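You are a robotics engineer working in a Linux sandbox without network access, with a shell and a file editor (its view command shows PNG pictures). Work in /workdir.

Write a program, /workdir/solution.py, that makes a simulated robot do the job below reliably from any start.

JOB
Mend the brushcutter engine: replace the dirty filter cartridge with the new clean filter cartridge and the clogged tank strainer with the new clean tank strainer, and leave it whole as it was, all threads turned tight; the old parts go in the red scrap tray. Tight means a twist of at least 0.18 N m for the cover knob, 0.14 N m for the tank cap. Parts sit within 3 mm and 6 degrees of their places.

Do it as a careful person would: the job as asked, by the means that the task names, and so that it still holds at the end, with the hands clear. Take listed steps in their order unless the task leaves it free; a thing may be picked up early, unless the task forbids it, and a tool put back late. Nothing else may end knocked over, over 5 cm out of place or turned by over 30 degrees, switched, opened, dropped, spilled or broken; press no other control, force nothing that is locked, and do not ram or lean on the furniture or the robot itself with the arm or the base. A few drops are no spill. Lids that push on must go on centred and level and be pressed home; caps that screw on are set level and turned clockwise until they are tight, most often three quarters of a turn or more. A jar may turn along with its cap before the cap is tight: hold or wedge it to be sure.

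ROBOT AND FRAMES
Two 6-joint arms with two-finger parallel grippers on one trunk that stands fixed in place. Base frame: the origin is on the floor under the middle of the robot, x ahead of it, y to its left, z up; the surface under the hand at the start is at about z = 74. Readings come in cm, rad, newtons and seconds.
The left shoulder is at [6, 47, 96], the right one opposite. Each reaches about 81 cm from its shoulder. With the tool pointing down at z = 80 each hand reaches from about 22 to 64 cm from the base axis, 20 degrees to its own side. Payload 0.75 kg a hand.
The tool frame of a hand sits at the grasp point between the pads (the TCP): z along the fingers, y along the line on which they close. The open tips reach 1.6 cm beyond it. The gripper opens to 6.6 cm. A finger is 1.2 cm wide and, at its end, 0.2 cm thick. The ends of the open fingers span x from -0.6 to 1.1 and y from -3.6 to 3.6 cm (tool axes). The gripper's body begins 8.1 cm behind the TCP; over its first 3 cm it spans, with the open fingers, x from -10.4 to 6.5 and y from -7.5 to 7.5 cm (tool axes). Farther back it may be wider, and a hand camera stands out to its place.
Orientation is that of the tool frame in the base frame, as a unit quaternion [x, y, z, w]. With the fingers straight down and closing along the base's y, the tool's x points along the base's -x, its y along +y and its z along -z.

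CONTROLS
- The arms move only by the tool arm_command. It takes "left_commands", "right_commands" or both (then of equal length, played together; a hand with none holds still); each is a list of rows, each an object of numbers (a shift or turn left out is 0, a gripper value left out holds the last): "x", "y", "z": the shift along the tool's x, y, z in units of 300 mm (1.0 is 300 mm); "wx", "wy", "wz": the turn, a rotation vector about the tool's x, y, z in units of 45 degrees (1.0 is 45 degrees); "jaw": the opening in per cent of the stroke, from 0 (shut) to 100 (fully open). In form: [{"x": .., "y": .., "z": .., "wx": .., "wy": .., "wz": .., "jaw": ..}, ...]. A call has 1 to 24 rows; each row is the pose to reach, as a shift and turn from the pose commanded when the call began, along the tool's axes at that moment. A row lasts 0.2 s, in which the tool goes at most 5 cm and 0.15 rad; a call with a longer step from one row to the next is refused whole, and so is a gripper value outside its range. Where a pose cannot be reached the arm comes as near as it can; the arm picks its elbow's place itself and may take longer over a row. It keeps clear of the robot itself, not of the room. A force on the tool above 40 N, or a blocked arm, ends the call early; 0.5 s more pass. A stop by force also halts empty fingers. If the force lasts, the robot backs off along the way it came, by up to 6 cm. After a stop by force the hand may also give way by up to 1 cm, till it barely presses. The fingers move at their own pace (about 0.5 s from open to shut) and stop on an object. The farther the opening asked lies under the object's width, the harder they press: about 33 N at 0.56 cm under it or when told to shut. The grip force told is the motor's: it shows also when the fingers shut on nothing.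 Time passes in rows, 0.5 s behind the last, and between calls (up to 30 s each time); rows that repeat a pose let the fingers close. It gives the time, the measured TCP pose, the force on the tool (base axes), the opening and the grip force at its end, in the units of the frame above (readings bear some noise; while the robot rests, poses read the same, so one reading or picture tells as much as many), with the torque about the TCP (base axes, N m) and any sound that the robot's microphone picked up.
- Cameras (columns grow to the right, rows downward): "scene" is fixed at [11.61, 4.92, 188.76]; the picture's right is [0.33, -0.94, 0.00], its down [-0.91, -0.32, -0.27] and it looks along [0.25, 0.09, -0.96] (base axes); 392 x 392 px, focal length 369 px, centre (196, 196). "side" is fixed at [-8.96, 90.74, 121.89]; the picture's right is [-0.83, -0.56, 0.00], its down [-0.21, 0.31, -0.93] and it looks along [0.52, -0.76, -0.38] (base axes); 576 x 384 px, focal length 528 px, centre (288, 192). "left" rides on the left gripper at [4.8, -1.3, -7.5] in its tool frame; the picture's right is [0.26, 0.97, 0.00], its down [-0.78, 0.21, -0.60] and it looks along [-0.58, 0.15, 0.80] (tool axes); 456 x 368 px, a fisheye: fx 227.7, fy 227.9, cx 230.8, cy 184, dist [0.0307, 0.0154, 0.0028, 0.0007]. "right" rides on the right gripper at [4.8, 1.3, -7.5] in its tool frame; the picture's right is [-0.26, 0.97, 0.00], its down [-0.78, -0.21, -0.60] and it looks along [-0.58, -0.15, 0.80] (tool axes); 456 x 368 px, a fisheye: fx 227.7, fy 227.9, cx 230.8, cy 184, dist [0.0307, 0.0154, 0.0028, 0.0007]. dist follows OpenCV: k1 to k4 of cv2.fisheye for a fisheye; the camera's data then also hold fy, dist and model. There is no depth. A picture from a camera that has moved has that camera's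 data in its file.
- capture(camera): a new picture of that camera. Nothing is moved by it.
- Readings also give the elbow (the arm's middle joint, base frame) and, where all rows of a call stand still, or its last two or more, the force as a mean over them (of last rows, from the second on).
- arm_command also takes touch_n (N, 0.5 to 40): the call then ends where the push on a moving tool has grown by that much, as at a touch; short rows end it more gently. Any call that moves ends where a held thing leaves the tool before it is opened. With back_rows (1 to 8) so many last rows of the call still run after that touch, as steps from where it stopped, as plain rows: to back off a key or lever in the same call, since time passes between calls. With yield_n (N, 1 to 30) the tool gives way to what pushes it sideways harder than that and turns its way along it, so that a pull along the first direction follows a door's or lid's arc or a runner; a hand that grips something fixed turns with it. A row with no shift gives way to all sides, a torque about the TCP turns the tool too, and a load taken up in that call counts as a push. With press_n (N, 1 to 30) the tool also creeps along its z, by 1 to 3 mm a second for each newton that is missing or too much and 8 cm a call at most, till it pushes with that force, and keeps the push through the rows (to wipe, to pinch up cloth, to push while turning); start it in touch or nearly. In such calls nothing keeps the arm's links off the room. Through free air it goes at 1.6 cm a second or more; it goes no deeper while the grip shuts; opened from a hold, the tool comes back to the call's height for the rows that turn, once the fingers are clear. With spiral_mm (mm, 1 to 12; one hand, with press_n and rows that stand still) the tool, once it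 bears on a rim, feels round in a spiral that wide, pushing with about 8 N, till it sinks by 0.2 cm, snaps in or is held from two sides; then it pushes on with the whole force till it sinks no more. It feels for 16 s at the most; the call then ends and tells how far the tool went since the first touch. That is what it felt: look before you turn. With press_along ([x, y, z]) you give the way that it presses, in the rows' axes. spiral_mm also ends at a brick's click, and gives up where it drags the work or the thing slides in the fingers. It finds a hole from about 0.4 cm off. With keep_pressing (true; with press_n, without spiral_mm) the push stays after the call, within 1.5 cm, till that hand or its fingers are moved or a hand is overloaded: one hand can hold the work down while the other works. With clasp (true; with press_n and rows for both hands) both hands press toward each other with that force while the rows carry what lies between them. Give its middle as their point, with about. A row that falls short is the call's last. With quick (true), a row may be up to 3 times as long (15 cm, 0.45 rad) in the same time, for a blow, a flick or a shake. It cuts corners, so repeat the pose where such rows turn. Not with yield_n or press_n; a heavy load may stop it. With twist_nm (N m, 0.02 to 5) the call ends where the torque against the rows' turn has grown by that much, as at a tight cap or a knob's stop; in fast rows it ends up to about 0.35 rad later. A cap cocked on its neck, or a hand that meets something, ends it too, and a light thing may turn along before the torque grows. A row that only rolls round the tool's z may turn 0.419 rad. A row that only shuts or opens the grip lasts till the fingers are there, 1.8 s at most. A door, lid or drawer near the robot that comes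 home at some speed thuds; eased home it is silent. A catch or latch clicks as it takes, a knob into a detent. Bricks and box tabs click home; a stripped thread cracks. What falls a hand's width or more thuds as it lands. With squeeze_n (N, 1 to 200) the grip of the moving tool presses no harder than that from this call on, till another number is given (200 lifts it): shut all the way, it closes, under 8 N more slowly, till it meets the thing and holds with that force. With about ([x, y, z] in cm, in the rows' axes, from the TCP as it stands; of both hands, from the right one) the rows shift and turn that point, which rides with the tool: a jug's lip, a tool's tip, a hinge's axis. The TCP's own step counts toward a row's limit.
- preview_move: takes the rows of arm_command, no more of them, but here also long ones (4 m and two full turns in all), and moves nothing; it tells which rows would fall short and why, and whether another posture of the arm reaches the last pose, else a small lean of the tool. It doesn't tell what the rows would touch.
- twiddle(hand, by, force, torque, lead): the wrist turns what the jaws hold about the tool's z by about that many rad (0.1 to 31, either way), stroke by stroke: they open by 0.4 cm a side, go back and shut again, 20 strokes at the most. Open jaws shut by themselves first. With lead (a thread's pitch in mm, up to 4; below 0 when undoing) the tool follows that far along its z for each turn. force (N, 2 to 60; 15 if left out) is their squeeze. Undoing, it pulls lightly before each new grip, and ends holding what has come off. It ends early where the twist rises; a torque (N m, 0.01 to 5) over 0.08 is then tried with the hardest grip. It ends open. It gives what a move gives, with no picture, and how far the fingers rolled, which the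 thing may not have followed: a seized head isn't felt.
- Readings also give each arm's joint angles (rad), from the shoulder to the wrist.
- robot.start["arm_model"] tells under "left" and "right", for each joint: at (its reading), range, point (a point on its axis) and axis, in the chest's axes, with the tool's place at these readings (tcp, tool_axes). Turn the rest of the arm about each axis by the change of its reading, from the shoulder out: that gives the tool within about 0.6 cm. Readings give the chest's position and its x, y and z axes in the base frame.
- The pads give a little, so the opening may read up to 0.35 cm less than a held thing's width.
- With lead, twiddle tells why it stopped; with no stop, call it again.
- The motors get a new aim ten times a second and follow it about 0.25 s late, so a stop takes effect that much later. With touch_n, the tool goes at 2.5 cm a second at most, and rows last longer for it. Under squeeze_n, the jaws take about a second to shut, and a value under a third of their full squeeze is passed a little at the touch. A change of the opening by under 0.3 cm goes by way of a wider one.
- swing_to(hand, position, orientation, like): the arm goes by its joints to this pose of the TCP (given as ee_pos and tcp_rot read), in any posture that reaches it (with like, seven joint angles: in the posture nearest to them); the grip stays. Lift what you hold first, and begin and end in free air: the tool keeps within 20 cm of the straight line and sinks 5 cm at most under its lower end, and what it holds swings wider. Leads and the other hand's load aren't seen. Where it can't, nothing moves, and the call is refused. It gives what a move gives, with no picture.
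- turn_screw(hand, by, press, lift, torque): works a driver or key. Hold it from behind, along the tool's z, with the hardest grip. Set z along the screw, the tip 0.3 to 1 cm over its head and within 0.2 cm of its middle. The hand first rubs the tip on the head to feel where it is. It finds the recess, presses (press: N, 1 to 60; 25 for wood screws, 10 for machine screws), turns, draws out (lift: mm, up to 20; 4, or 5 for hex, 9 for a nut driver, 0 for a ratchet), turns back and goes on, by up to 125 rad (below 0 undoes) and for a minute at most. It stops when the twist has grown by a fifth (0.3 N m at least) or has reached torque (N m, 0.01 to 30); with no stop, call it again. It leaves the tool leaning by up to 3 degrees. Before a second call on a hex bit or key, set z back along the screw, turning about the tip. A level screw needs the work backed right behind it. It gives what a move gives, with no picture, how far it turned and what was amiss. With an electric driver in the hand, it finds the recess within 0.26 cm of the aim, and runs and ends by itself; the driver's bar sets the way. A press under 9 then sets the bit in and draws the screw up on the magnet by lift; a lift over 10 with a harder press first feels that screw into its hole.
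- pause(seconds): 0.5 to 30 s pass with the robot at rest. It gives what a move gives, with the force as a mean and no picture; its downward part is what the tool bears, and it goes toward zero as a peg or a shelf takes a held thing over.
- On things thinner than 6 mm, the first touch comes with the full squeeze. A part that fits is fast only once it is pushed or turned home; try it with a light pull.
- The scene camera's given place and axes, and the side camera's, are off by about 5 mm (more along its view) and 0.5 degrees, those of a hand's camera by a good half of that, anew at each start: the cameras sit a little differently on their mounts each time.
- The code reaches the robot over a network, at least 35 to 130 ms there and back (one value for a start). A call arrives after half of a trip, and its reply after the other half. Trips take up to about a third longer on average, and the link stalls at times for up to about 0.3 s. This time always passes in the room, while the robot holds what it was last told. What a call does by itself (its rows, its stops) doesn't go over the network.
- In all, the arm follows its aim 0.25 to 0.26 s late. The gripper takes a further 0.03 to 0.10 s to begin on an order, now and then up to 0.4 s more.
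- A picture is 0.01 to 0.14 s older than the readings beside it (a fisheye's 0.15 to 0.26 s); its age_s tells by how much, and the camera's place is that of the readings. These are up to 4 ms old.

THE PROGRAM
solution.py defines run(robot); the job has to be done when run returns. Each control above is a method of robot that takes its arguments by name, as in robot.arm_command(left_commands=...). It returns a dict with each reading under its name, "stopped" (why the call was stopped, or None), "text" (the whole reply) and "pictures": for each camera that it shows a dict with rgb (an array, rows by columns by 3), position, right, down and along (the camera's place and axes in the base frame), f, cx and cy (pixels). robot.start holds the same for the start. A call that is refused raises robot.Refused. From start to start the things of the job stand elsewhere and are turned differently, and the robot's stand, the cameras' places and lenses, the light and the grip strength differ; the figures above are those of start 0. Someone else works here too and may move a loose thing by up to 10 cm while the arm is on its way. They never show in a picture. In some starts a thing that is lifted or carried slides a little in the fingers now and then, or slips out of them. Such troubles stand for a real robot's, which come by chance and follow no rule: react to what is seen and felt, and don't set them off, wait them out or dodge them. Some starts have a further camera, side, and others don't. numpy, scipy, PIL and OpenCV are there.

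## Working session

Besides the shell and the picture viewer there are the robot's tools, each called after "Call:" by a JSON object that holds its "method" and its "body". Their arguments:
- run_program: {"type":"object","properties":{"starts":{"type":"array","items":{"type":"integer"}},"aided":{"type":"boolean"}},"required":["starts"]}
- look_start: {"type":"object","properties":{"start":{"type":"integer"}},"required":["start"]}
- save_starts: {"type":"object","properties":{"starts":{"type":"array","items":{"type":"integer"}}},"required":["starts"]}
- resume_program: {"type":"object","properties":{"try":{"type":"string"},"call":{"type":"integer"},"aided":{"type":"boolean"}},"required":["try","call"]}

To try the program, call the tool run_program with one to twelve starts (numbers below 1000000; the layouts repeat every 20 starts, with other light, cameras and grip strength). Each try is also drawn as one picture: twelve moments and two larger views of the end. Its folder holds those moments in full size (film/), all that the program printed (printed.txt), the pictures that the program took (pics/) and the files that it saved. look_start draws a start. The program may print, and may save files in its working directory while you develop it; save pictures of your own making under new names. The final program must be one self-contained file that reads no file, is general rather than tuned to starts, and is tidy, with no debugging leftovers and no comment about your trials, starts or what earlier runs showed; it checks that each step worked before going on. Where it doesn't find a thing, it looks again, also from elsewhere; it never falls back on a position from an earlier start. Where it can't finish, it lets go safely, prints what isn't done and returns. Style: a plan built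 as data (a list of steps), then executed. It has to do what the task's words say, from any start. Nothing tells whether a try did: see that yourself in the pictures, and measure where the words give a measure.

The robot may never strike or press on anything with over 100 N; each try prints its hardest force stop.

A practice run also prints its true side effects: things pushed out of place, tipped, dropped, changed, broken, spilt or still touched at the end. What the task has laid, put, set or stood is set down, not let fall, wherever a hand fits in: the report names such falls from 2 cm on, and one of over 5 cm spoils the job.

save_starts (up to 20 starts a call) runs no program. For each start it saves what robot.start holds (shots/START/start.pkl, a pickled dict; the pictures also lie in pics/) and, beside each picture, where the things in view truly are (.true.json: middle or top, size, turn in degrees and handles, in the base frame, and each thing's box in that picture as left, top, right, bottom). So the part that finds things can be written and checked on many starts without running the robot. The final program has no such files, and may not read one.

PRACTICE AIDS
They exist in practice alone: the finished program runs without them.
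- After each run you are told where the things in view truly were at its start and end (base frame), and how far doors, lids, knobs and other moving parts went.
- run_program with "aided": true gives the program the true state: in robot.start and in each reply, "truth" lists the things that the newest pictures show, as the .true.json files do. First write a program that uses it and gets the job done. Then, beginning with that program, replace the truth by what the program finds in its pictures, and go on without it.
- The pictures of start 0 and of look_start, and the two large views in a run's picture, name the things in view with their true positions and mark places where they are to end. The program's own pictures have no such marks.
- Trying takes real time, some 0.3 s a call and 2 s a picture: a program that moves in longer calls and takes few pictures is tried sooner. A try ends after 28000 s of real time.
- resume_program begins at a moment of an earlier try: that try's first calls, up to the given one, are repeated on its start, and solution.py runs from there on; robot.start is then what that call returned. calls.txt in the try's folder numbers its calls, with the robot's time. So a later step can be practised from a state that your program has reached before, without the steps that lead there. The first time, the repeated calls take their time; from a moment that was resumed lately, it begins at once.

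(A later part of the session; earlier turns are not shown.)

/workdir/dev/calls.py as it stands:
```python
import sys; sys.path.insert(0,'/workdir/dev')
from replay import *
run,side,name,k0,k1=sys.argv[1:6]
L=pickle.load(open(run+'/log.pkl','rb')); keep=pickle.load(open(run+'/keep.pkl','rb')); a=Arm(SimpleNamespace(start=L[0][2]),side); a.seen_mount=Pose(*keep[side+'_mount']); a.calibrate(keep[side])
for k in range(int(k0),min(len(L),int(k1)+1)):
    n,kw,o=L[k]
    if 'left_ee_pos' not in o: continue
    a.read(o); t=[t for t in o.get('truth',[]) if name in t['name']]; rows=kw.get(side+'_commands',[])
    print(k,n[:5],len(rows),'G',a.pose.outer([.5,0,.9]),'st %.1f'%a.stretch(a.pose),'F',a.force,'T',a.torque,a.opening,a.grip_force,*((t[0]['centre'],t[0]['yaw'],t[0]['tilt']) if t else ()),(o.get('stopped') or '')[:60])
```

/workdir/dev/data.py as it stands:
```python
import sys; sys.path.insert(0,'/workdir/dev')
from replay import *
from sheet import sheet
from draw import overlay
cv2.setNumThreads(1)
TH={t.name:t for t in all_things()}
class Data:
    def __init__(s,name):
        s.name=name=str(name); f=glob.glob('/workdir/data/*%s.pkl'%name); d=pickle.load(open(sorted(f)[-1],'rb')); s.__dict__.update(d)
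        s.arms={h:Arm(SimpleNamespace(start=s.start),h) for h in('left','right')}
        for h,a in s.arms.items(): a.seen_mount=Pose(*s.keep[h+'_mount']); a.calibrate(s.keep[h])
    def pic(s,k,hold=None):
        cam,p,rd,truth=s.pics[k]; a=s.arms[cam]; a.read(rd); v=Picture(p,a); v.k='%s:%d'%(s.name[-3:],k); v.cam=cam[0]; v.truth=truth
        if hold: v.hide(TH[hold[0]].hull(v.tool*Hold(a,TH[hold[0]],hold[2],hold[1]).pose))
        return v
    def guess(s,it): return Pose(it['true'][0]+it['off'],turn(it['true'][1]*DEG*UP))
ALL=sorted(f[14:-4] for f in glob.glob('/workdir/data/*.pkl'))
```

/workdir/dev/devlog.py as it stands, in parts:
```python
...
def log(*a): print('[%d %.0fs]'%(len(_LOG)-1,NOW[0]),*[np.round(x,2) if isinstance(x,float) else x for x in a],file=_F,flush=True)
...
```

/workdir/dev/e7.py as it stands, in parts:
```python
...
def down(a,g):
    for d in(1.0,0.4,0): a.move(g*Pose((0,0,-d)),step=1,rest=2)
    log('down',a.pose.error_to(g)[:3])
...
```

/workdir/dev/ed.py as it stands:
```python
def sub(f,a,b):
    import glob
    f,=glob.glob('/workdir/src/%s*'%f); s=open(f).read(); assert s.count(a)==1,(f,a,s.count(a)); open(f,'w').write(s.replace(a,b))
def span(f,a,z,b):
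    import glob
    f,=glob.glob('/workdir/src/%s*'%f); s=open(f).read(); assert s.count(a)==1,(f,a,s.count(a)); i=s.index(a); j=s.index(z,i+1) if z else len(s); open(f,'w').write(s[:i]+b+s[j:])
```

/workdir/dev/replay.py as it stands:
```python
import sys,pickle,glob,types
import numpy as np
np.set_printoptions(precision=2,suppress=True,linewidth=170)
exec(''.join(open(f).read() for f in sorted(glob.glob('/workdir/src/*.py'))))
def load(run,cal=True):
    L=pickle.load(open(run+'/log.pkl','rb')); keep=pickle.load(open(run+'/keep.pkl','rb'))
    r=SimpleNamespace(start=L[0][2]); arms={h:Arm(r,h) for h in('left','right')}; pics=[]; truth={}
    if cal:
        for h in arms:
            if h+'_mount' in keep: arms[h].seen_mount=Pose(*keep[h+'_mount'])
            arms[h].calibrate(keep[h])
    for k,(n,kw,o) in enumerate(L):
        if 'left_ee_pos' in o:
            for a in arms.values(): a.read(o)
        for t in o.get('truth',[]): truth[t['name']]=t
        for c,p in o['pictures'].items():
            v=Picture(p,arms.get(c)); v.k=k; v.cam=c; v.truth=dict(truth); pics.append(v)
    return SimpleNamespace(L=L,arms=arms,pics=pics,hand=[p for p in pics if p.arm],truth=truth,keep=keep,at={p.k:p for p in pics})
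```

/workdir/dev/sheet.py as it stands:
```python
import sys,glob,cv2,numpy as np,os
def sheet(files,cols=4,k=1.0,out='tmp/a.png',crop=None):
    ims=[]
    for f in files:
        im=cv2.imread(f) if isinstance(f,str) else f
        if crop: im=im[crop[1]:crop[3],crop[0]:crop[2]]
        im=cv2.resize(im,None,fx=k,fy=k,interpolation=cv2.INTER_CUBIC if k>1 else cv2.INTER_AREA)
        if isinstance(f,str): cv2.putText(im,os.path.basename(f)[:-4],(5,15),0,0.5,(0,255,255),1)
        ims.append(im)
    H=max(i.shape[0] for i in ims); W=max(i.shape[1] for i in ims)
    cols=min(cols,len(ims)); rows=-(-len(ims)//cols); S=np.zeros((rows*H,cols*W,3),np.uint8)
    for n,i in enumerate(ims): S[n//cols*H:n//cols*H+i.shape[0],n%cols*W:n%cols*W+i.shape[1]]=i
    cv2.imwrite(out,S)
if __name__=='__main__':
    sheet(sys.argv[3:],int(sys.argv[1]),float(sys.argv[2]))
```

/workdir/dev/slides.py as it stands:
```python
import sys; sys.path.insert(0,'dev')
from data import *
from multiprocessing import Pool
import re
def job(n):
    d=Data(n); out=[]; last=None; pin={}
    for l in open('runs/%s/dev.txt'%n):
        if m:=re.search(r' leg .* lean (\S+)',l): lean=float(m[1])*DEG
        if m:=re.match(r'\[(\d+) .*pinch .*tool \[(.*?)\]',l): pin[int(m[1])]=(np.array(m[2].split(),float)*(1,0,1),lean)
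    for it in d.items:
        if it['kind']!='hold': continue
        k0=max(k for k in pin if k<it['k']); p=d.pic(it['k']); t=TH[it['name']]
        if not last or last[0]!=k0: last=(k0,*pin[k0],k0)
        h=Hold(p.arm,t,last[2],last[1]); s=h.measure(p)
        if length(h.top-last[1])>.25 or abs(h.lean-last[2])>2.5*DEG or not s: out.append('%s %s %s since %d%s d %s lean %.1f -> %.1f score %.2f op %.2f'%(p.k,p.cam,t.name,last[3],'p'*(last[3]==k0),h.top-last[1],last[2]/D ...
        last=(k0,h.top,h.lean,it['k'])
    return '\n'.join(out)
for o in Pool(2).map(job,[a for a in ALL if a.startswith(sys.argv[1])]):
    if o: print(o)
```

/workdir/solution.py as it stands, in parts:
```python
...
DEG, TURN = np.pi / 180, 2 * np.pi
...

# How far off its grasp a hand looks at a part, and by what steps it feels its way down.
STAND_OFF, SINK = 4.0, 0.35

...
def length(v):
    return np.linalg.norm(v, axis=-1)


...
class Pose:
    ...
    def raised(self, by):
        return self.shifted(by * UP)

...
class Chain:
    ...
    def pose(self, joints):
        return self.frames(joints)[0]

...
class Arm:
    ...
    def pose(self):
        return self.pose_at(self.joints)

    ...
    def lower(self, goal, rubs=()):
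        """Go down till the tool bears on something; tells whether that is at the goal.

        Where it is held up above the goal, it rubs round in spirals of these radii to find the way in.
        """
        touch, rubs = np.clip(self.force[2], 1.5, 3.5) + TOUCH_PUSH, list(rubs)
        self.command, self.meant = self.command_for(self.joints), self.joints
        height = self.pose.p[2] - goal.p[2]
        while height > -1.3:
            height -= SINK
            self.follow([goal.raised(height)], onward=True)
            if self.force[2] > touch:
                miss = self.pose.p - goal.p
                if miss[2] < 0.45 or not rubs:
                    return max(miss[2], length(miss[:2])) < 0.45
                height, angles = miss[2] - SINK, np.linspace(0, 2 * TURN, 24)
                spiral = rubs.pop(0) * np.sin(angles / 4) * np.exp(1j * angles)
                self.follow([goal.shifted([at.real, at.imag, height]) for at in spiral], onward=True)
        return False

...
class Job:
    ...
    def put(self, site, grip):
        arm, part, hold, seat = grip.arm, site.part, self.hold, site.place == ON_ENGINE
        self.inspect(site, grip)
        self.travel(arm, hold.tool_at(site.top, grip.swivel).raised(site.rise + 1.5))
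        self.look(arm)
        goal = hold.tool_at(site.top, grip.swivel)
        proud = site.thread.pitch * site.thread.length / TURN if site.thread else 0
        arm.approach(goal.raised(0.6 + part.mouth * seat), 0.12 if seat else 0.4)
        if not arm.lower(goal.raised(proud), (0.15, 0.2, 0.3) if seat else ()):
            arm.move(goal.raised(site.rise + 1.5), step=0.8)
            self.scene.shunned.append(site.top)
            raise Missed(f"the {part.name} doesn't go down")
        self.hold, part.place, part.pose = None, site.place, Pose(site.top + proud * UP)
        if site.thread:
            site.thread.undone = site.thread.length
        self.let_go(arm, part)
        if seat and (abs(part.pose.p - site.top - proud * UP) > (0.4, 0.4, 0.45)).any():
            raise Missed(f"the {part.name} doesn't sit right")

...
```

View /workdir/tmp/a.png

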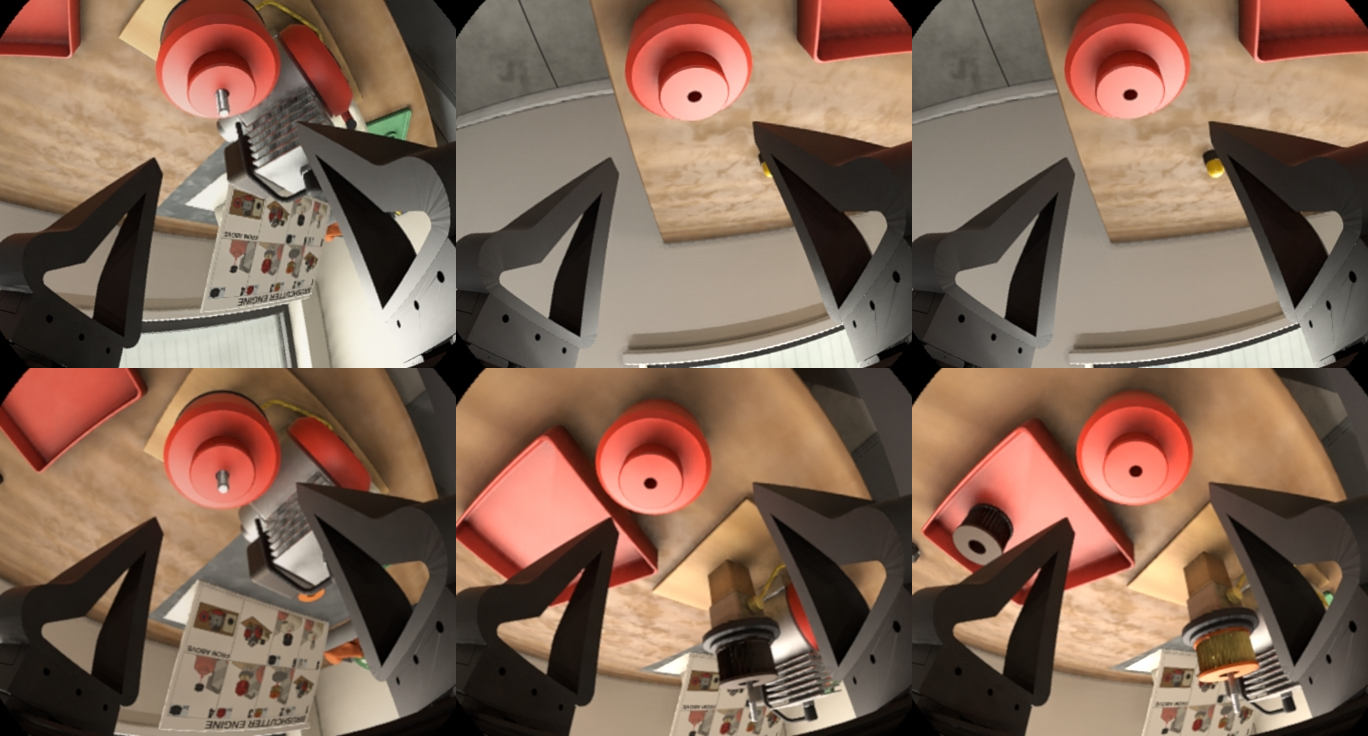

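```bash
cd /workdir && python dev/calls.py runs/011_start124 right "filter cover" 350 354; python dev/calls.py runs/011_start124 right "filter cover" 436 445; python dev/calls.py runs/011_start127 left "knob" 62 68; python - <<'E'
import pickle
L=pickle.load(open('/workdir/runs/011_start124/log.pkl','rb')); print(L[442][2]['text'][:400]); print({k:v for k,v in L[442][2].items() if not k.startswith(('left','right','chest')) and k not in('text','truth','pictures')}.keys())
E
grep -B3 -A1 "xx stroke Failed" runs/011_start127/dev.txt | cut -c1-160; for n in 123 127 132 135; do grep -B1 -A14 "xx locate" runs/011_start$n/dev.txt | grep "leg\|on the bench \[" | grep -v "strainer\|tray" | cut -c1-140; grep "leg.*on the bench" runs/011_start$n/dev.txt | grep "cover\|cap" | cut -c1-120; done; python dev/slides.py 011
```

```text
350 arm_c 1 G [ 31.23 -21.5   79.6 ] st 28.2 F [0.  1.2 1.3] T [-0.13  0.02 -0.07] 3.35 23.0 [31.3, -21.5, 77.1] -127.0 0 
351 arm_c 4 G [ 31.21 -21.54  80.58] st 28.4 F [ 1. -1. -4.] T [0.13 0.   0.05] 3.34 22.7 [31.2, -21.5, 78.1] -128.0 0 
352 arm_c 3 G [ 31.28 -21.61  81.79] st 28.6 F [-0.9  0.7  0. ] T [-0.06  0.07 -0.04] 0.0 12.4 [30.9, -21.5, 77.0] -138.0 0 stopped in row 3 (right hand): the held thing left the tool;
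353 arm_c 0 G [ 31.28 -21.61  81.79] st 28.6 F [ 0.  -0.3 -0.2] T [-0.04  0.01 -0.04] 0.0 12.7 [30.9, -21.5, 77.0] -138.0 0 
354 arm_c 0 G [ 31.28 -21.61  81.79] st 28.6 F [0.8 0.5 0.3] T [-0.07  0.01 -0.07] 0.0 12.1 [30.9, -21.5, 77.0] -138.0 0 
436 arm_c 3 G [ 30.68 -21.72  81.59] st 28.1 F [ 0.4  0.2 -2.5] T [ 0.13 -0.04  0.08] 3.3 22.1 [30.6, -21.7, 79.0] -137.0 0 
437 pause 0 G [ 30.7  -21.69  81.62] st 28.1 F [ 0.2  0.9 -4.3] T [0.09 0.   0.08] 3.3 21.9 [30.6, -21.7, 79.1] -137.0 0 
438 pause 0 G [ 30.71 -21.66  81.65] st 28.1 F [ 1.3 -0.5 -3. ] T [ 0.09 -0.01  0.07] 3.3 21.9 [30.7, -21.7, 79.1] -137.0 0 
439 pause 0 G [ 30.73 -21.64  81.67] st 28.2 F [ 1.1  0.5 -3.8] T [ 0.09 -0.04  0.02] 3.3 22.1 [30.7, -21.6, 79.1] -137.0 0 
440 pause 0 G [ 30.74 -21.62  81.69] st 28.2 F [ 0.7  0.7 -2.7] T [ 0.09 -0.02  0.06] 3.3 21.8 [30.7, -21.6, 79.2] -137.0 0 
442 arm_c 17 G [ 33.41 -11.47  89.25] st 38.8 F [ 2.9  4.2 -2.4] T [-0.06  0.09 -0.02] 0.0 7.2 [29.4, -15.4, 77.0] -119.0 0 stopped in row 9 (right hand): the held thing left the tool;
443 arm_c 0 G [ 33.39 -11.57  89.26] st 38.7 F [ 3.1  3.5 -0.6] T [-0.12  0.05 -0.07] 0.0 7.9 [29.4, -15.4, 77.0] -119.0 0 
444 arm_c 0 G [ 33.39 -11.56  89.27] st 38.7 F [ 2.4  4.3 -1.2] T [-0.1   0.07 -0.06] 0.0 7.6 [29.4, -15.4, 77.0] -119.0 0 
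445 arm_c 1 G [ 33.39 -11.57  89.27] st 38.7 F [ 1.9  3.8 -1.4] T [-0.1   0.05 -0.06] 0.0 7.5 [29.4, -15.4, 77.0] -119.0 0 
62 arm_c 3 G [33.65  2.53 90.66] st 54.5 F [ 0.6 -1.7  1.8] T [0.06 0.02 0.  ] 6.6 0.1 [33.6, 2.4, 90.5] -94.0 0 
63 arm_c 1 G [33.33  2.71 90.2 ] st 54.4 F [-2.6  5.2 -0.6] T [-0.06 -0.1  -0.14] 3.33 22.6 [33.6, 2.4, 90.5] -94.0 0 
64 arm_c 19 G [33.49  1.36 90.43] st 55.5 F [ 1.  -6.9 -2.9] T [ 0.13 -0.05 -0.02] 2.27 23.1 [32.5, 2.6, 90.5] 29.0 0 
65 arm_c 19 G [35.    3.   90.54] st 54.9 F [1.4 1.1 0.7] T [0.17 0.09 0.02] 0.0 14.5 [32.5, 2.6, 90.5] 53.0 0 stopped in row 11 (left hand): the held thing left the tool;
66 arm_c 1 G [34.9   2.82 90.55] st 54.9 F [ 2.2 -3.1  0.7] T [0.08 0.1  0.  ] 6.59 0.1 [32.5, 2.6, 90.5] 54.0 0 
67 arm_c 1 G [34.89  2.82 90.54] st 54.9 F [ 2.1 -4.   0. ] T [0.08 0.08 0.03] 6.59 0.1 [32.5, 2.6, 90.5] 54.0 0 
68 arm_c 5 G [34.97  2.73 94.8 ] st 56.6 F [ 0.4 -1.1 -2.6] T [-0.12 -0.08 -0.02] 6.59 0.0 [32.5, 2.6, 90.5] 54.0 0 
t: 681.3
left_ee_pos: [25.96, 50.27, 107.54]
left_tcp_rot: [-0.092, 0.996, -0.014, 0.007]
left_contact_force: [0.3, -0.4, 0.0]
left_torque: [0.0, 0.01, 0.0]
left_grip_width: 6.6
left_finger_force: 0.0
left_joint angles: [-0.192, -0.525, 0.0, 2.011, 0.03, 1.644, -0.007]
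left_elbow: [-3.71, 45.3, 124.77]
right_ee_pos: [33.59, -11.38, 90.31]
right_tcp_rot: [-0.26, 0.939, 0.056, 0.216]
right_contact_f
dict_keys(['stopped', 't', 'stopped in row 9 (right hand)'])
[63 112s]   pinch 3.33 22.6 top in tool [ 0.84  0.05 -0.12] F [-2.6  5.2 -0.6]
[65 120s]    !! {'stopped': 'stopped in row 11 (left hand): the held thing left the tool; the commanded pose is now the measured one', 'stopped in row 11 (left 
[65 120s]    xx follow Failed stopped in row 11 (left hand): the held thing left the tool; the commanded pose is now the
[65 120s]    xx stroke Failed stopped in row 11 (left hand): the held thing left the tool; the commanded pose is now the
[65 120s] RECOVER
[311 505s]  leg filter cover right lean 10 sw 0+-0 -> 0+-0 on the engine [38.58 -1.74 89.6 ]
[393 608s]   at cover knob on the bench [ 33.07 -20.8   75.93] err [-0.03 -0.1   0.13]
[393 608s]   at filter cover on the bench [ 32.24 -36.69  80.16] err [-0.06 -0.19  0.06]
[393 608s]  leg filter cover right lean 10 sw 0+-0 -> 0+-0 on the engine [38.62 -1.86 89.6 ]
[54 68s]  leg cover knob right lean 10 sw -0+-70 -> 0+-0 on the bench [ 33.  -21.   75.8]
[203 355s]  leg filter cover right lean 10 sw 0+-0 -> 0+-0 on the bench [ 41.  -37.   80.1]
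[592 954s]  leg tank cap left lean 0 sw -0+-140 -> 0+-0 on the bench [41. 55. 77.]
[389 647s]  leg cover knob left lean 0 sw 0+-0 -> -0+-140 on the engine [32.72  2.67 91.4 ]
[473 751s]   at cover knob on the bench [34.42 57.45 75.96] err [0.02 0.15 0.16]
[473 751s]  leg cover knob left lean 0 sw 0+-0 -> -0+-140 on the engine [32.7   2.63 91.4 ]
[56 70s]  leg cover knob left lean 0 sw -0+-140 -> 0+-0 on the bench [37.  65.  75.8]
[129 199s]  leg cover knob left lean 0 sw -0+-140 -> 0+-0 on the bench [37.  65.  75.8]
[226 422s]  leg filter cover left lean 15 sw -20+-0 -> 20+-0 on the bench [53.   9.  80.1]
[596 1011s]  leg tank cap left lean 0 sw -0+-140 -> 0+-0 on the bench [37. 65. 77.]
[456 658s]  leg cover knob left lean 20 sw -20+-0 -> 0+-50 on the engine [43.39  1.82 91.4 ]
[526 743s]   at cover knob on the bench [40.72 58.14 75.96] err [-0.98  0.24  0.16]
[526 743s]  leg cover knob left lean 20 sw -30+-0 -> 0+-50 on the engine [43.4   1.78 91.4 ]
[52 62s]  leg cover knob left lean 20 sw 0+-50 -> -20+-0 on the bench [45.  61.  75.8]
[287 440s]  leg filter cover right lean 25 sw 0+-0 -> 0+-0 on the bench [ 59.  -33.   80.1]
[758 1123s]  leg tank cap left lean 0 sw -0+-140 -> 0+-0 on the bench [47. 55. 77.]
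[869 1232s]  leg tank cap left lean 0 sw 0+-0 -> -0+-140 on the engine [47.87 18.16 85.6 ]
[947 1320s]   at tank cap on the bench [42.13 48.41 76.95] err [ 0.53 -0.19 -0.05]
[947 1320s]  leg tank cap left lean 0 sw 0+-0 -> -0+-140 on the engine [47.88 18.09 85.6 ]
[54 64s]  leg cover knob right lean 25 sw 0+-40 -> 0+-0 on the bench [ 55.  -37.   75.8]
[302 441s]  leg filter cover right lean 25 sw 0+-0 -> 0+-0 on the bench [ 63.  -33.   80.1]
[690 982s]  leg tank cap left lean 0 sw -0+-140 -> 0+-0 on the bench [41. 55. 77.]multiprocessing.pool.RemoteTraceback: 
"""
Traceback (most recent call last):
  File "/workdir/dev/slides.py", line 15, in job
    if length(h.top-last[1])>.25 or abs(h.lean-last[2])>2.5*DEG or not s: out.append('%s %s %s since %d%s d %s lean %.1f -> %.1f score %.2f op %.2f'%(p.k,p.cam,t.name,last[3],'p'*(last[3]==k0),h.top-last[1],last[2]/DEG,h.lean/DEG,s,p.opening))
                                                                                     ~~~~~~~~~~~~~~~~~~~~~~~~~~~~~~~~~~~~~~~~~~~~~~~~~~~~~~~~~~~~~~~^~~~~~~~~~~~~~~~~~~~~~~~~~~~~~~~~~~~~~~~~~~~~~~~~~~~~~~~~~~~~~~~~~~~~~~~~~~~~~~~~~~~~~~~~~~~~~
TypeError: must be real number, not NoneType
"""

The above exception was the direct cause of the following exception:

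Traceback (most recent call last):
  File "/workdir/dev/slides.py", line 18, in <module>
    for o in Pool(2).map(job,[a for a in ALL if a.startswith(sys.argv[1])]):
             ~~~~~~~~~~~^^^^^^^^^^^^^^^^^^^^^^^^^^^^^^^^^^^^^^^^^^^^^^^^^^^
TypeError: must be real number, not NoneType
```

```bash
cd /workdir && sed -n '1,4p;13,20p' runs/011_start127/dev.txt | cut -c1-170; grep -A16 "^\[129 .*leg" runs/011_start127/dev.txt | cut -c1-150;  python dev/calls.py runs/011_start127 left "knob" 59 62; echo; grep -h pinch runs/011_*/dev.txt | awk '{print $4}' | sort -n | awk '{c[sprintf("%.1f",$1)]++} END {for(k in c) print k,c[k]}' | sort -n | tr '\n' ';'; grep -h "stroke [-0-9]" runs/011_*/dev.txt | awk '{print $NF}' | awk '{c[sprintf("%.1f",$1)]++} END {for(k in c) print k,c[k]}' | sort -n | tr '\n' ';'
```

```text
[0 0s] STEP take off cover knob ([34.3, 12.4, 83.1], -94.0, 0)
[56 70s] calibrated 324 0.18
[56 70s]   at cover knob on the engine [33.71  2.54 91.31] err [ 0.11  0.14 -0.09]
[56 70s]   at filter cover on the engine [33.71  2.54 89.6 ] err [0.11 0.14 0.  ]
[56 70s]  leg cover knob left lean 0 sw -0+-140 -> 0+-0 on the bench [37.  65.  75.8]
[59 106s]   saw cover knob [33.65  2.54 91.22] err [ 0.05  0.14 -0.18] score 0.68 tilt 0
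[62 110s]   approach [33.18  2.7  91.52] off [-0.   -0.02  0.04] deg [ 0.1 -0.1  0. ] F [ 0.6 -1.7  1.8]
[63 112s]   pinch 3.33 22.6 top in tool [ 0.84  0.05 -0.12] F [-2.6  5.2 -0.6]
[65 120s]    !! {'stopped': 'stopped in row 11 (left hand): the held thing left the tool; the commanded pose is now the measured one', 'stopped in row 11 (left hand)': 't
[65 120s]    xx follow Failed stopped in row 11 (left hand): the held thing left the tool; the commanded pose is now the
[65 120s]    xx stroke Failed stopped in row 11 (left hand): the held thing left the tool; the commanded pose is now the
[65 120s] RECOVER
[129 199s]  leg cover knob left lean 0 sw -0+-140 -> 0+-0 on the bench [37.  65.  75.8]
[132 229s]   saw cover knob [32.62  2.73 91.31] err [ 0.12  0.13 -0.09] score 0.66 tilt 0
[135 233s]   approach [32.14  2.9  91.61] off [-0.   -0.09 -0.02] deg [ 0.2 -0.   0.1] F [-0.7  0.2  0.3]
[136 235s]   pinch 3.09 22.0 top in tool [ 0.44 -0.    0.04] F [ 1.2 -1.   7. ]
[138 244s]   stroke 280 undone 482 F [ 2.5 -4.7 -3.6] tw -0.09 3.08
[145 255s]   approach [32.14  2.92 91.73] off [-0.06  0.05 -0.2 ] deg [ 0.2  0.1 -0.1] F [-0.1 -1.2  1.1]
[146 257s]   pinch 3.16 20.2 top in tool [ 0.66 -0.05  0.04] F [-1.4  2.3  1.2]
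[148 266s]   stroke 280 undone 761 F [ 0.1  1.  -1.5] tw -0.1 3.05
[153 275s]   pinch 3.18 22.4 top in tool [ 0.29 -0.    0.55] F [ 0.8 -2.8 -0.4]
[155 284s]   stroke 280 undone 1040 F [ 0.5 -0.2 -0.8] tw -0.03 3.02
[160 293s]   pinch 3.21 21.6 top in tool [0.53 0.01 0.4 ] F [ 0.8 -1.8  0.4]
[162 302s]   stroke 280 undone 1319 F [ 1.8 -3.9  0.8] tw -0.07 3.06
[167 312s]   pinch 3.21 22.8 top in tool [0.55 0.01 0.38] F [ 0.9 -1.5 -0.4]
[169 321s]   stroke 280 undone 1598 F [ 2.7 -3.2  0.4] tw -0.07 3.08
[176 332s]   pinch 3.23 22.6 top in tool [0.52 0.   0.49] F [ 0.3 -2.4 -0.3]
[178 342s]   stroke 280 undone 1877 F [ 1.4 -1.   1.7] tw -0.04 3.09
[184 352s]   pinch 3.21 22.6 top in tool [0.47 0.02 0.46] F [ 4.3 -6.  -0.1]
60 arm_c 6 G [33.61  2.55 91.67] st 54.8 F [ 0.  -0.6  1.4] T [0.08 0.07 0.02] 6.6 0.0 [33.6, 2.4, 90.5] -94.0 0 
61 arm_c 3 G [33.64  2.51 91.03] st 54.7 F [-0.1  0.3  2.1] T [0.09 0.04 0.  ] 6.6 0.0 [33.6, 2.4, 90.5] -94.0 0 
62 arm_c 3 G [33.65  2.53 90.66] st 54.5 F [ 0.6 -1.7  1.8] T [0.06 0.02 0.  ] 6.6 0.1 [33.6, 2.4, 90.5] -94.0 0 

3.0 19;3.1 140;3.2 168;3.3 157;3.4 25;3.5 4;4.9 7;5.0 43;5.1 50;5.2 10;5.3 14;3.0 38;3.1 184;3.2 80;3.3 112;4.9 5;5.0 26;5.1 29;
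```

```bash
cd /workdir && python - <<'E'
import sys; sys.path.insert(0,'/workdir/dev')
from ed import *
sub('20','''                miss = self.pose.p - goal.p
                if miss[2] < 0.45 or not rubs:
                    return max(miss[2], length(miss[:2])) < 0.45
                height, angles = miss[2] - SINK, np.linspace(0, 2 * TURN, 24)
''','''                height = self.pose.p[2] - goal.p[2]
                if height < 0.45 or not rubs:
                    return height < 0.45
                height, angles = height - SINK, np.linspace(0, 2 * TURN, 24)
''')
sub('70','''        if not arm.lower(goal.raised(proud), (0.15, 0.2, 0.3) if seat else ()):
''','''        down = arm.lower(goal.raised(proud), RUBS if seat else ())
        if not down or (seat and length((arm.pose.p - goal.p)[:2]) > 0.45):
''')
sub('00','''# How far off its grasp a hand looks at a part, and by what steps it feels its way down.
STAND_OFF, SINK = 4.0, 0.35''','''# How far off its grasp a hand looks at a part, by what steps it feels its way down, and how widely it rubs round a seat.
STAND_OFF, SINK, RUBS = 4.0, 0.35, (0.18, 0.22, 0.3, 0.2)''')
E
cat src/*.py > solution.py; rm -rf tmp/src_012; cp -r src tmp/src_012; python dev/mock.py 2 19; wc solution.py
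```

```text
== 2 front 27 t=1008 calls 717 pics 122 minq4 0.28 stretch 58.2 dq 0.36 near 27 side 0.34 cpu 36
1008 Done: both parts are renewed and the engine is closed.
== 19 front 23 t=847 calls 563 pics 94 minq4 0.31 stretch 58.1 dq 0.36 near 33 side 0.26 cpu 37
847 Done: both parts are renewed and the engine is closed.
 1442  8126 69464 solution.py
```

Call:
{"method": "run_program", "body": {"starts": [142,145,149,150,153,157,158,159,144,148,152,147]}}

```text
start 142: the program ran to its end; ended at 1448 s after 940 calls; force stops 0; side effects: none; picture: runs/012_start142/film.png
truly, at the start (base frame, cm): brushcutter engine middle [47.1, 6.1, 83.1], turned -84.0 degrees; clean filter cartridge middle [31.3, 18.4, 75.7], turned 120.0 degrees; clean tank strainer middle [42.7, 43.2, 76.1], turned -178.0 degrees; filter cover middle [48.1, -3.8, 86.5], turned -84.0 degrees; cover knob middle [48.2, -3.8, 90.5], turned -84.0 degrees; tank cap middle [44.5, 16.4, 84.1], turned -84.0 degrees; engine scrap top [49.9, -23.3, 74.4], turned -64.0 degrees; red scrap tray middle [49.9, -23.3, 75.5], turned -64.0 degrees; service parts tray middle [44.9, 33.1, 74.6], turned -92.0 degrees
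truly, at the end (base frame, cm): brushcutter engine middle [47.2, 5.7, 83.1], turned -84.0 degrees; clean filter cartridge middle [48.2, -4.1, 85.8], turned 155.0 degrees; clean tank strainer middle [44.6, 16.0, 82.9], turned 140.0 degrees; filter cover middle [48.2, -4.2, 86.5], turned -79.0 degrees; cover knob middle [48.2, -4.2, 90.5], turned -116.0 degrees; tank cap middle [44.7, 16.0, 84.1], turned -106.0 degrees; dirty filter cartridge middle [46.4, -22.0, 76.1], turned -100.0 degrees; clogged tank strainer middle [53.9, -24.5, 76.5], turned -107.0 degrees; engine scrap top [49.9, -23.3, 74.4], turned -64.0 degrees; service parts tray middle [44.9, 33.1, 74.6], turned -92.0 degrees
fit filter cover: the filter cover isn't where it was expected
Done: both parts are renewed and the engine is closed.

start 145: the program ran to its end; ended at 1855 s after 1201 calls; force stops 0; side effects: none; picture: runs/012_start145/film.png
truly, at the start (base frame, cm): brushcutter engine middle [43.7, 11.5, 83.1], turned -81.0 degrees; clean filter cartridge middle [36.4, 35.6, 75.7], turned 155.0 degrees; clean tank strainer middle [42.0, 43.8, 76.5], turned -8.0 degrees; filter cover middle [45.3, 1.7, 86.5], turned -81.0 degrees; cover knob middle [45.3, 1.7, 90.5], turned -81.0 degrees; tank cap middle [40.5, 21.7, 84.1], turned -81.0 degrees; engine scrap top [43.7, -19.2, 74.4], turned -115.0 degrees; red scrap tray middle [43.7, -19.2, 75.5], turned -115.0 degrees; service parts tray middle [48.3, 39.2, 74.6], turned -99.0 degrees
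truly, at the end (base frame, cm): brushcutter engine middle [43.2, 11.4, 83.1], turned -82.0 degrees; clean filter cartridge middle [44.6, 1.4, 85.8], turned 75.0 degrees; clean tank strainer middle [40.4, 21.5, 82.9], turned -39.0 degrees; filter cover middle [44.7, 1.6, 86.5], turned 47.0 degrees; cover knob middle [44.6, 1.5, 90.5], turned -39.0 degrees; tank cap middle [40.3, 21.6, 84.1], turned -111.0 degrees; dirty filter cartridge middle [45.4, -22.8, 76.1], turned -97.0 degrees; clogged tank strainer middle [42.8, -15.5, 76.5], turned -149.0 degrees; engine scrap top [43.7, -19.2, 74.4], turned -115.0 degrees; service parts tray middle [48.1, 39.3, 74.6], turned -98.0 degrees
take off filter cover: stopped in row 8 (right hand): the held thing left the tool; the commanded pose is now the measured one
fit filter cover: stopped in row 8 (right hand): the held thing left the tool; the commanded pose is now the measured one
Done: both parts are renewed and the engine is closed.

start 149: the program ran to its end; ended at 1572 s after 1082 calls; force stops 0; side effects: none; picture: runs/012_start149/film.png
truly, at the start (base frame, cm): brushcutter engine middle [48.1, 6.3, 83.1], turned -82.0 degrees; clean filter cartridge middle [41.5, 42.5, 76.1], turned 87.0 degrees; clean tank strainer middle [32.0, 23.3, 76.1], turned -174.0 degrees; filter cover middle [49.6, -3.6, 86.5], turned -82.0 degrees; cover knob middle [49.6, -3.6, 90.5], turned -82.0 degrees; tank cap middle [45.1, 16.5, 84.1], turned -82.0 degrees; engine scrap top [39.3, -22.8, 74.4], turned -112.0 degrees; red scrap tray middle [39.3, -22.8, 75.5], turned -112.0 degrees; service parts tray middle [37.6, 38.0, 74.6], turned -77.0 degrees
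truly, at the end (base frame, cm): brushcutter engine middle [48.1, 6.1, 83.1], turned -82.0 degrees; clean filter cartridge middle [49.4, -3.7, 85.8], turned -95.0 degrees; clean tank strainer middle [45.1, 16.2, 82.9], turned -167.0 degrees; filter cover middle [49.4, -3.8, 86.5], turned -81.0 degrees; cover knob middle [49.5, -3.8, 90.5], turned -110.0 degrees; tank cap middle [45.1, 16.3, 84.1], turned -111.0 degrees; dirty filter cartridge middle [43.0, -21.1, 76.1], turned -92.0 degrees; clogged tank strainer middle [35.8, -24.3, 76.5], turned -70.0 degrees; engine scrap top [39.3, -22.8, 74.4], turned -112.0 degrees; service parts tray middle [37.6, 38.0, 74.6], turned -77.0 degrees; red scrap tray middle [39.3, -22.8, 75.5], turned -112.0 degrees
fit clean strainer: the clean strainer isn't where it was expected
Done: both parts are renewed and the engine is closed.

start 150: the program ran to its end; ended at 1373 s after 905 calls; force stops 0; side effects: none; picture: runs/012_start150/film.png
truly, at the start (base frame, cm): brushcutter engine middle [41.9, 7.5, 83.1], turned -83.0 degrees; clean filter cartridge middle [30.2, 31.8, 75.7], turned -130.0 degrees; clean tank strainer middle [34.4, 43.7, 76.1], turned 56.0 degrees; filter cover middle [43.0, -2.4, 86.5], turned -83.0 degrees; cover knob middle [43.0, -2.4, 90.5], turned -83.0 degrees; tank cap middle [39.1, 17.8, 84.1], turned -83.0 degrees; engine scrap top [47.8, -21.4, 74.4], turned -84.0 degrees; red scrap tray middle [47.8, -21.4, 75.5], turned -84.0 degrees; service parts tray middle [41.3, 33.8, 74.6], turned -88.0 degrees
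truly, at the end (base frame, cm): brushcutter engine middle [42.0, 7.2, 83.1], turned -83.0 degrees; clean filter cartridge middle [43.2, -2.6, 85.8], turned -55.0 degrees; clean tank strainer middle [39.2, 17.4, 82.9], turned 21.0 degrees; filter cover middle [43.2, -2.7, 86.5], turned -81.0 degrees; cover knob middle [43.2, -2.7, 90.5], turned -87.0 degrees; tank cap middle [39.2, 17.4, 84.1], turned -108.0 degrees; dirty filter cartridge middle [44.8, -18.9, 76.1], turned -149.0 degrees; clogged tank strainer middle [51.1, -24.0, 76.5], turned 149.0 degrees; engine scrap top [47.8, -21.4, 74.4], turned -84.0 degrees; service parts tray middle [41.3, 33.8, 74.6], turned -88.0 degrees
take off cover knob: the fingers missed the cover knob
Done: both parts are renewed and the engine is closed.

start 153: the program ran to its end; ended at 1248 s after 839 calls; force stops 0; side effects: none; picture: runs/012_start153/film.png
truly, at the start (base frame, cm): brushcutter engine middle [47.0, 6.1, 83.1], turned -101.0 degrees; clean filter cartridge middle [54.1, 28.4, 75.7], turned 169.0 degrees; clean tank strainer middle [29.4, 31.5, 76.1], turned 92.0 degrees; filter cover middle [45.1, -3.7, 86.5], turned -101.0 degrees; cover knob middle [45.1, -3.7, 90.5], turned -101.0 degrees; tank cap middle [47.5, 16.7, 84.1], turned -101.0 degrees; engine scrap top [43.2, -23.5, 74.4], turned -83.0 degrees; red scrap tray middle [43.2, -23.5, 75.5], turned -83.0 degrees; service parts tray middle [42.5, 34.0, 74.6], turned -90.0 degrees
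truly, at the end (base frame, cm): brushcutter engine middle [47.1, 6.0, 83.1], turned -101.0 degrees; clean filter cartridge middle [45.3, -3.8, 85.8], turned -162.0 degrees; clean tank strainer middle [47.6, 16.5, 82.9], turned 59.0 degrees; filter cover middle [45.2, -3.8, 86.5], turned -109.0 degrees; cover knob middle [45.2, -3.8, 90.5], turned -48.0 degrees; tank cap middle [47.5, 16.6, 84.1], turned -123.0 degrees; dirty filter cartridge middle [40.2, -21.1, 76.1], turned -156.0 degrees; clogged tank strainer middle [46.5, -26.0, 76.5], turned 150.0 degrees; engine scrap top [43.2, -23.4, 74.4], turned -83.0 degrees; service parts tray middle [42.5, 34.0, 74.6], turned -90.0 degrees; red scrap tray middle [43.2, -23.4, 75.5], turned -83.0 degrees
Done: both parts are renewed and the engine is closed.

start 157: the program ran to its end; ended at 1468 s after 1001 calls; force stops 0; side effects: none; picture: runs/012_start157/film.png
truly, at the start (base frame, cm): brushcutter engine middle [50.7, 11.0, 83.1], turned -99.0 degrees; clean filter cartridge middle [46.6, 37.7, 76.1], turned 111.0 degrees; clean tank strainer middle [40.8, 46.3, 76.5], turned 137.0 degrees; filter cover middle [49.2, 1.2, 86.5], turned -99.0 degrees; cover knob middle [49.2, 1.2, 90.5], turned -99.0 degrees; tank cap middle [50.8, 21.6, 84.1], turned -99.0 degrees; engine scrap top [52.7, -17.6, 74.4], turned -76.0 degrees; red scrap tray middle [52.7, -17.6, 75.5], turned -76.0 degrees
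truly, at the end (base frame, cm): brushcutter engine middle [49.6, 11.1, 83.1], turned -103.0 degrees; clean filter cartridge middle [47.4, 1.3, 85.8], turned 130.0 degrees; clean tank strainer middle [45.6, 41.6, 76.5], turned 134.0 degrees; filter cover middle [47.4, 1.4, 86.5], turned -112.0 degrees; cover knob middle [47.4, 1.4, 90.5], turned -128.0 degrees; tank cap middle [45.0, 59.0, 75.5], turned -84.0 degrees; dirty filter cartridge middle [55.4, -13.9, 76.1], turned -154.0 degrees; clogged tank strainer middle [50.9, -20.9, 76.5], turned 69.0 degrees; engine scrap top [52.7, -17.6, 74.4], turned -76.0 degrees; service parts tray middle [45.2, 42.1, 74.6], turned -79.0 degrees
fit clean strainer: the clean strainer isn't where it was expected
fit clean strainer: the fingers missed the clean strainer
fit clean strainer: the fingers missed the clean strainer
fit clean strainer: the fingers missed the clean strainer
fit clean strainer: the fingers missed the clean strainer
fit clean strainer: the fingers missed the clean strainer
fit clean strainer: the fingers missed the clean strainer
fit clean strainer: the fingers missed the clean strainer
Not done: fit clean strainer; fit tank cap; tighten tank cap

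start 158: the program ran to its end; ended at 1345 s after 917 calls; force stops 0; side effects: none; picture: runs/012_start158/film.png
truly, at the start (base frame, cm): brushcutter engine middle [45.6, 7.9, 83.1], turned -82.0 degrees; clean filter cartridge middle [41.4, 35.3, 76.1], turned -83.0 degrees; clean tank strainer middle [55.8, 34.6, 76.1], turned -119.0 degrees; filter cover middle [47.0, -2.1, 86.5], turned -82.0 degrees; cover knob middle [47.0, -2.1, 90.5], turned -82.0 degrees; tank cap middle [42.7, 18.1, 84.1], turned -82.0 degrees; engine scrap top [47.1, -23.2, 74.4], turned -119.0 degrees; service parts tray middle [38.2, 34.9, 74.6], turned -83.0 degrees; red scrap tray middle [47.1, -23.2, 75.5], turned -119.0 degrees
truly, at the end (base frame, cm): brushcutter engine middle [45.7, 7.5, 83.1], turned -82.0 degrees; clean filter cartridge middle [47.0, -2.3, 85.8], turned -82.0 degrees; clean tank strainer middle [42.9, 17.7, 82.9], turned -73.0 degrees; filter cover middle [47.0, -2.3, 86.5], turned -81.0 degrees; cover knob middle [47.0, -2.4, 90.5], turned -67.0 degrees; tank cap middle [42.8, 17.7, 84.1], turned -104.0 degrees; dirty filter cartridge middle [48.4, -26.8, 76.1], turned -106.0 degrees; clogged tank strainer middle [46.1, -19.3, 76.5], turned -53.0 degrees; engine scrap top [47.1, -23.2, 74.4], turned -119.0 degrees; service parts tray middle [38.2, 34.9, 74.6], turned -83.0 degrees; red scrap tray middle [47.1, -23.2, 75.5], turned -119.0 degrees
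Done: both parts are renewed and the engine is closed.

start 159: the program ran to its end; ended at 1255 s after 810 calls; force stops 0; side effects: none; picture: runs/012_start159/film.png
truly, at the start (base frame, cm): brushcutter engine middle [39.2, 6.5, 83.1], turned -98.0 degrees; clean filter cartridge middle [55.5, 18.7, 75.7], turned -83.0 degrees; clean tank strainer middle [29.6, 36.2, 76.1], turned 49.0 degrees; filter cover middle [37.9, -3.5, 86.5], turned -98.0 degrees; cover knob middle [37.9, -3.5, 90.5], turned -98.0 degrees; tank cap middle [39.1, 17.1, 84.1], turned -98.0 degrees; engine scrap top [45.2, -24.8, 74.4], turned -82.0 degrees; red scrap tray middle [45.2, -24.8, 75.5], turned -82.0 degrees; service parts tray middle [44.1, 37.9, 74.6], turned -85.0 degrees
truly, at the end (base frame, cm): brushcutter engine middle [39.1, 6.4, 83.1], turned -98.0 degrees; clean filter cartridge middle [37.7, -3.6, 85.8], turned -129.0 degrees; clean tank strainer middle [39.1, 16.9, 82.9], turned 12.0 degrees; filter cover middle [37.7, -3.6, 86.5], turned -113.0 degrees; cover knob middle [37.7, -3.5, 90.5], turned 142.0 degrees; tank cap middle [39.1, 17.0, 84.1], turned -126.0 degrees; dirty filter cartridge middle [42.1, -22.4, 76.1], turned -148.0 degrees; clogged tank strainer middle [48.4, -27.2, 76.5], turned -136.0 degrees; engine scrap top [45.2, -24.8, 74.4], turned -82.0 degrees; service parts tray middle [44.1, 37.9, 74.6], turned -85.0 degrees; red scrap tray middle [45.2, -24.8, 75.5], turned -82.0 degrees
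scrap clogged strainer: the clogged strainer isn't where it was expected
Done: both parts are renewed and the engine is closed.

start 144: the program ran to its end; ended at 1375 s after 872 calls; force stops 0; side effects: none; picture: runs/012_start144/film.png
truly, at the start (base frame, cm): brushcutter engine middle [47.0, 11.0, 83.1], turned -101.0 degrees; clean filter cartridge middle [29.9, 33.3, 75.7], turned 11.0 degrees; clean tank strainer middle [30.9, 42.5, 76.1], turned -117.0 degrees; filter cover middle [45.1, 1.2, 86.5], turned -101.0 degrees; cover knob middle [45.1, 1.2, 90.5], turned -101.0 degrees; tank cap middle [47.5, 21.6, 84.1], turned -101.0 degrees; engine scrap top [47.6, -20.6, 74.4], turned -84.0 degrees; service parts tray middle [45.0, 40.6, 74.6], turned -83.0 degrees
truly, at the end (base frame, cm): brushcutter engine middle [46.5, 11.0, 83.1], turned -103.0 degrees; clean filter cartridge middle [44.3, 1.3, 85.8], turned -3.0 degrees; clean tank strainer middle [47.3, 21.4, 82.9], turned -168.0 degrees; filter cover middle [44.3, 1.3, 86.5], turned -106.0 degrees; cover knob middle [44.3, 1.2, 90.5], turned -116.0 degrees; tank cap middle [47.3, 21.5, 84.1], turned -123.0 degrees; dirty filter cartridge middle [50.6, -17.3, 76.1], turned -86.0 degrees; clogged tank strainer middle [45.4, -23.7, 76.5], turned 92.0 degrees; engine scrap top [47.6, -20.6, 74.4], turned -84.0 degrees; service parts tray middle [45.0, 40.6, 74.6], turned -83.0 degrees
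Done: both parts are renewed and the engine is closed.

start 148: the program ran to its end; ended at 1436 s after 950 calls; force stops 0; side effects: none; picture: runs/012_start148/film.png
truly, at the start (base frame, cm): brushcutter engine middle [46.7, 11.8, 83.1], turned -60.0 degrees; clean filter cartridge middle [42.8, 34.9, 76.1], turned 143.0 degrees; clean tank strainer middle [58.6, 43.4, 76.1], turned -42.0 degrees; filter cover middle [51.6, 3.1, 86.5], turned -60.0 degrees; cover knob middle [51.6, 3.1, 90.5], turned -60.0 degrees; tank cap middle [40.2, 20.2, 84.1], turned -60.0 degrees; engine scrap top [56.6, -19.1, 74.4], turned -84.0 degrees; service parts tray middle [45.3, 39.0, 74.6], turned -91.0 degrees
truly, at the end (base frame, cm): brushcutter engine middle [46.4, 11.8, 83.1], turned -61.0 degrees; clean filter cartridge middle [51.3, 3.2, 85.8], turned -168.0 degrees; clean tank strainer middle [40.0, 20.2, 82.9], turned -75.0 degrees; filter cover middle [51.2, 3.1, 86.5], turned -63.0 degrees; cover knob middle [51.3, 3.1, 90.5], turned -86.0 degrees; tank cap middle [39.9, 20.2, 84.1], turned -83.0 degrees; dirty filter cartridge middle [54.0, -16.3, 76.1], turned -56.0 degrees; clogged tank strainer middle [60.4, -21.3, 76.5], turned -64.0 degrees; engine scrap top [56.6, -19.1, 74.4], turned -84.0 degrees; service parts tray middle [45.3, 39.0, 74.6], turned -91.0 degrees
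Done: both parts are renewed and the engine is closed.

start 152: the program ran to its end; ended at 1701 s after 1152 calls; force stops 0; side effects: none; picture: runs/012_start152/film.png
truly, at the start (base frame, cm): brushcutter engine middle [46.1, 11.4, 83.1], turned -98.0 degrees; clean filter cartridge middle [44.9, 44.5, 76.1], turned -64.0 degrees; clean tank strainer middle [57.8, 35.1, 76.1], turned -177.0 degrees; filter cover middle [44.8, 1.5, 86.5], turned -98.0 degrees; cover knob middle [44.8, 1.5, 90.5], turned -98.0 degrees; tank cap middle [46.0, 22.0, 84.1], turned -98.0 degrees; engine scrap top [48.3, -19.3, 74.4], turned -73.0 degrees; service parts tray middle [43.8, 41.7, 74.6], turned -112.0 degrees
truly, at the end (base frame, cm): brushcutter engine middle [44.5, 11.5, 83.1], turned -104.0 degrees; clean filter cartridge middle [42.1, 1.8, 85.8], turned -148.0 degrees; clean tank strainer middle [45.7, 21.9, 82.9], turned 134.0 degrees; filter cover middle [42.0, 1.8, 86.5], turned -72.0 degrees; cover knob middle [42.0, 1.8, 90.5], turned -106.0 degrees; tank cap middle [45.6, 22.0, 84.1], turned -125.0 degrees; dirty filter cartridge middle [45.0, -17.2, 76.1], turned -81.0 degrees; clogged tank strainer middle [52.3, -21.1, 76.5], turned 135.0 degrees; engine scrap top [48.3, -19.3, 74.4], turned -73.0 degrees; service parts tray middle [43.8, 41.7, 74.6], turned -112.0 degrees
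fit filter cover: stopped in row 3 (right hand): the held thing left the tool; the commanded pose is now the measured one
fit filter cover: stopped in row 7 (right hand): the held thing left the tool; the commanded pose is now the measured one
fit tank cap: the tank cap isn't where it was expected
Done: both parts are renewed and the engine is closed.

start 147: the program ran to its end; ended at 1110 s after 710 calls; force stops 0; side effects: none; picture: runs/012_start147/film.png
truly, at the start (base frame, cm): brushcutter engine middle [34.3, 12.4, 83.1], turned -94.0 degrees; clean filter cartridge middle [48.5, 22.5, 75.7], turned -90.0 degrees; clean tank strainer middle [50.3, 33.5, 76.1], turned -117.0 degrees; filter cover middle [33.6, 2.4, 86.5], turned -94.0 degrees; cover knob middle [33.6, 2.4, 90.5], turned -94.0 degrees; tank cap middle [33.6, 23.0, 84.1], turned -94.0 degrees; engine scrap top [41.6, -17.5, 74.4], turned -90.0 degrees; red scrap tray middle [41.6, -17.5, 75.5], turned -90.0 degrees; fuel primer middle [63.5, -22.8, 75.5], turned -8.0 degrees
truly, at the end (base frame, cm): brushcutter engine middle [34.1, 12.3, 83.1], turned -95.0 degrees; clean filter cartridge middle [33.2, 2.3, 85.8], turned -129.0 degrees; clean tank strainer middle [33.6, 22.9, 82.9], turned -151.0 degrees; filter cover middle [33.1, 2.4, 86.5], turned -104.0 degrees; cover knob middle [33.2, 2.4, 90.5], turned 165.0 degrees; tank cap middle [33.5, 22.9, 84.1], turned -116.0 degrees; dirty filter cartridge middle [39.2, -14.5, 76.1], turned -145.0 degrees; clogged tank strainer middle [44.5, -20.2, 76.5], turned -101.0 degrees; engine scrap top [41.7, -17.5, 74.4], turned -90.0 degrees; service parts tray middle [33.5, 40.4, 74.6], turned -105.0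 degrees
Done: both parts are renewed and the engine is closed.
```

```bash
cd /workdir; ls runs/012_start157 runs/012_start157/pics | tail -32 | tr '\n' ' '; tail -n 130 runs/012_start157/calls.txt | cut -c1-150 | sed -n '1,4p;30,50p'; F=$(ls runs/012_start157/pics/*.png | tail -26); python dev/sheet.py 3 1 $(echo "$F" | sed -n '1,4p;20,21p')
```

```text
912_left.json 912_left.png 917_left.json 917_left.png 921_left.json 921_left.png 926_left.json 926_left.png 930_right.json 930_right.png 935_right.json 935_right.png 938_right.json 938_right.png 941_right.json 941_right.png 945_right.json 945_right.png 948_right.json 948_right.png 952_right.json 952_right.png 957_left.json 957_left.png 960_left.json 960_left.png 966_left.json 966_left.png 979_left.json 979_left.png 994_left.json 994_left.png 872 1293.4 s arm_command
873 1294.5 s pause
874 1295.7 s pause
875 1296.9 s pause
901 1354.0 s arm_command
902 1355.2 s pause
903 1356.3 s pause
904 1357.6 s pause
905 1358.8 s pause
906 1358.9 s capture
907 1360.5 s arm_command
908 1361.7 s arm_command
909 1362.8 s arm_command
910 1364.4 s arm_command
911 1365.4 s arm_command
912 1366.2 s arm_command
913 1367.5 s arm_command
914 1368.3 s arm_command
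915 1369.1 s arm_command
916 1370.8 s arm_command
917 1372.0 s pause
918 1373.1 s pause
919 1373.2 s capture
920 1375.2 s arm_command
921 1376.3 s arm_command
```

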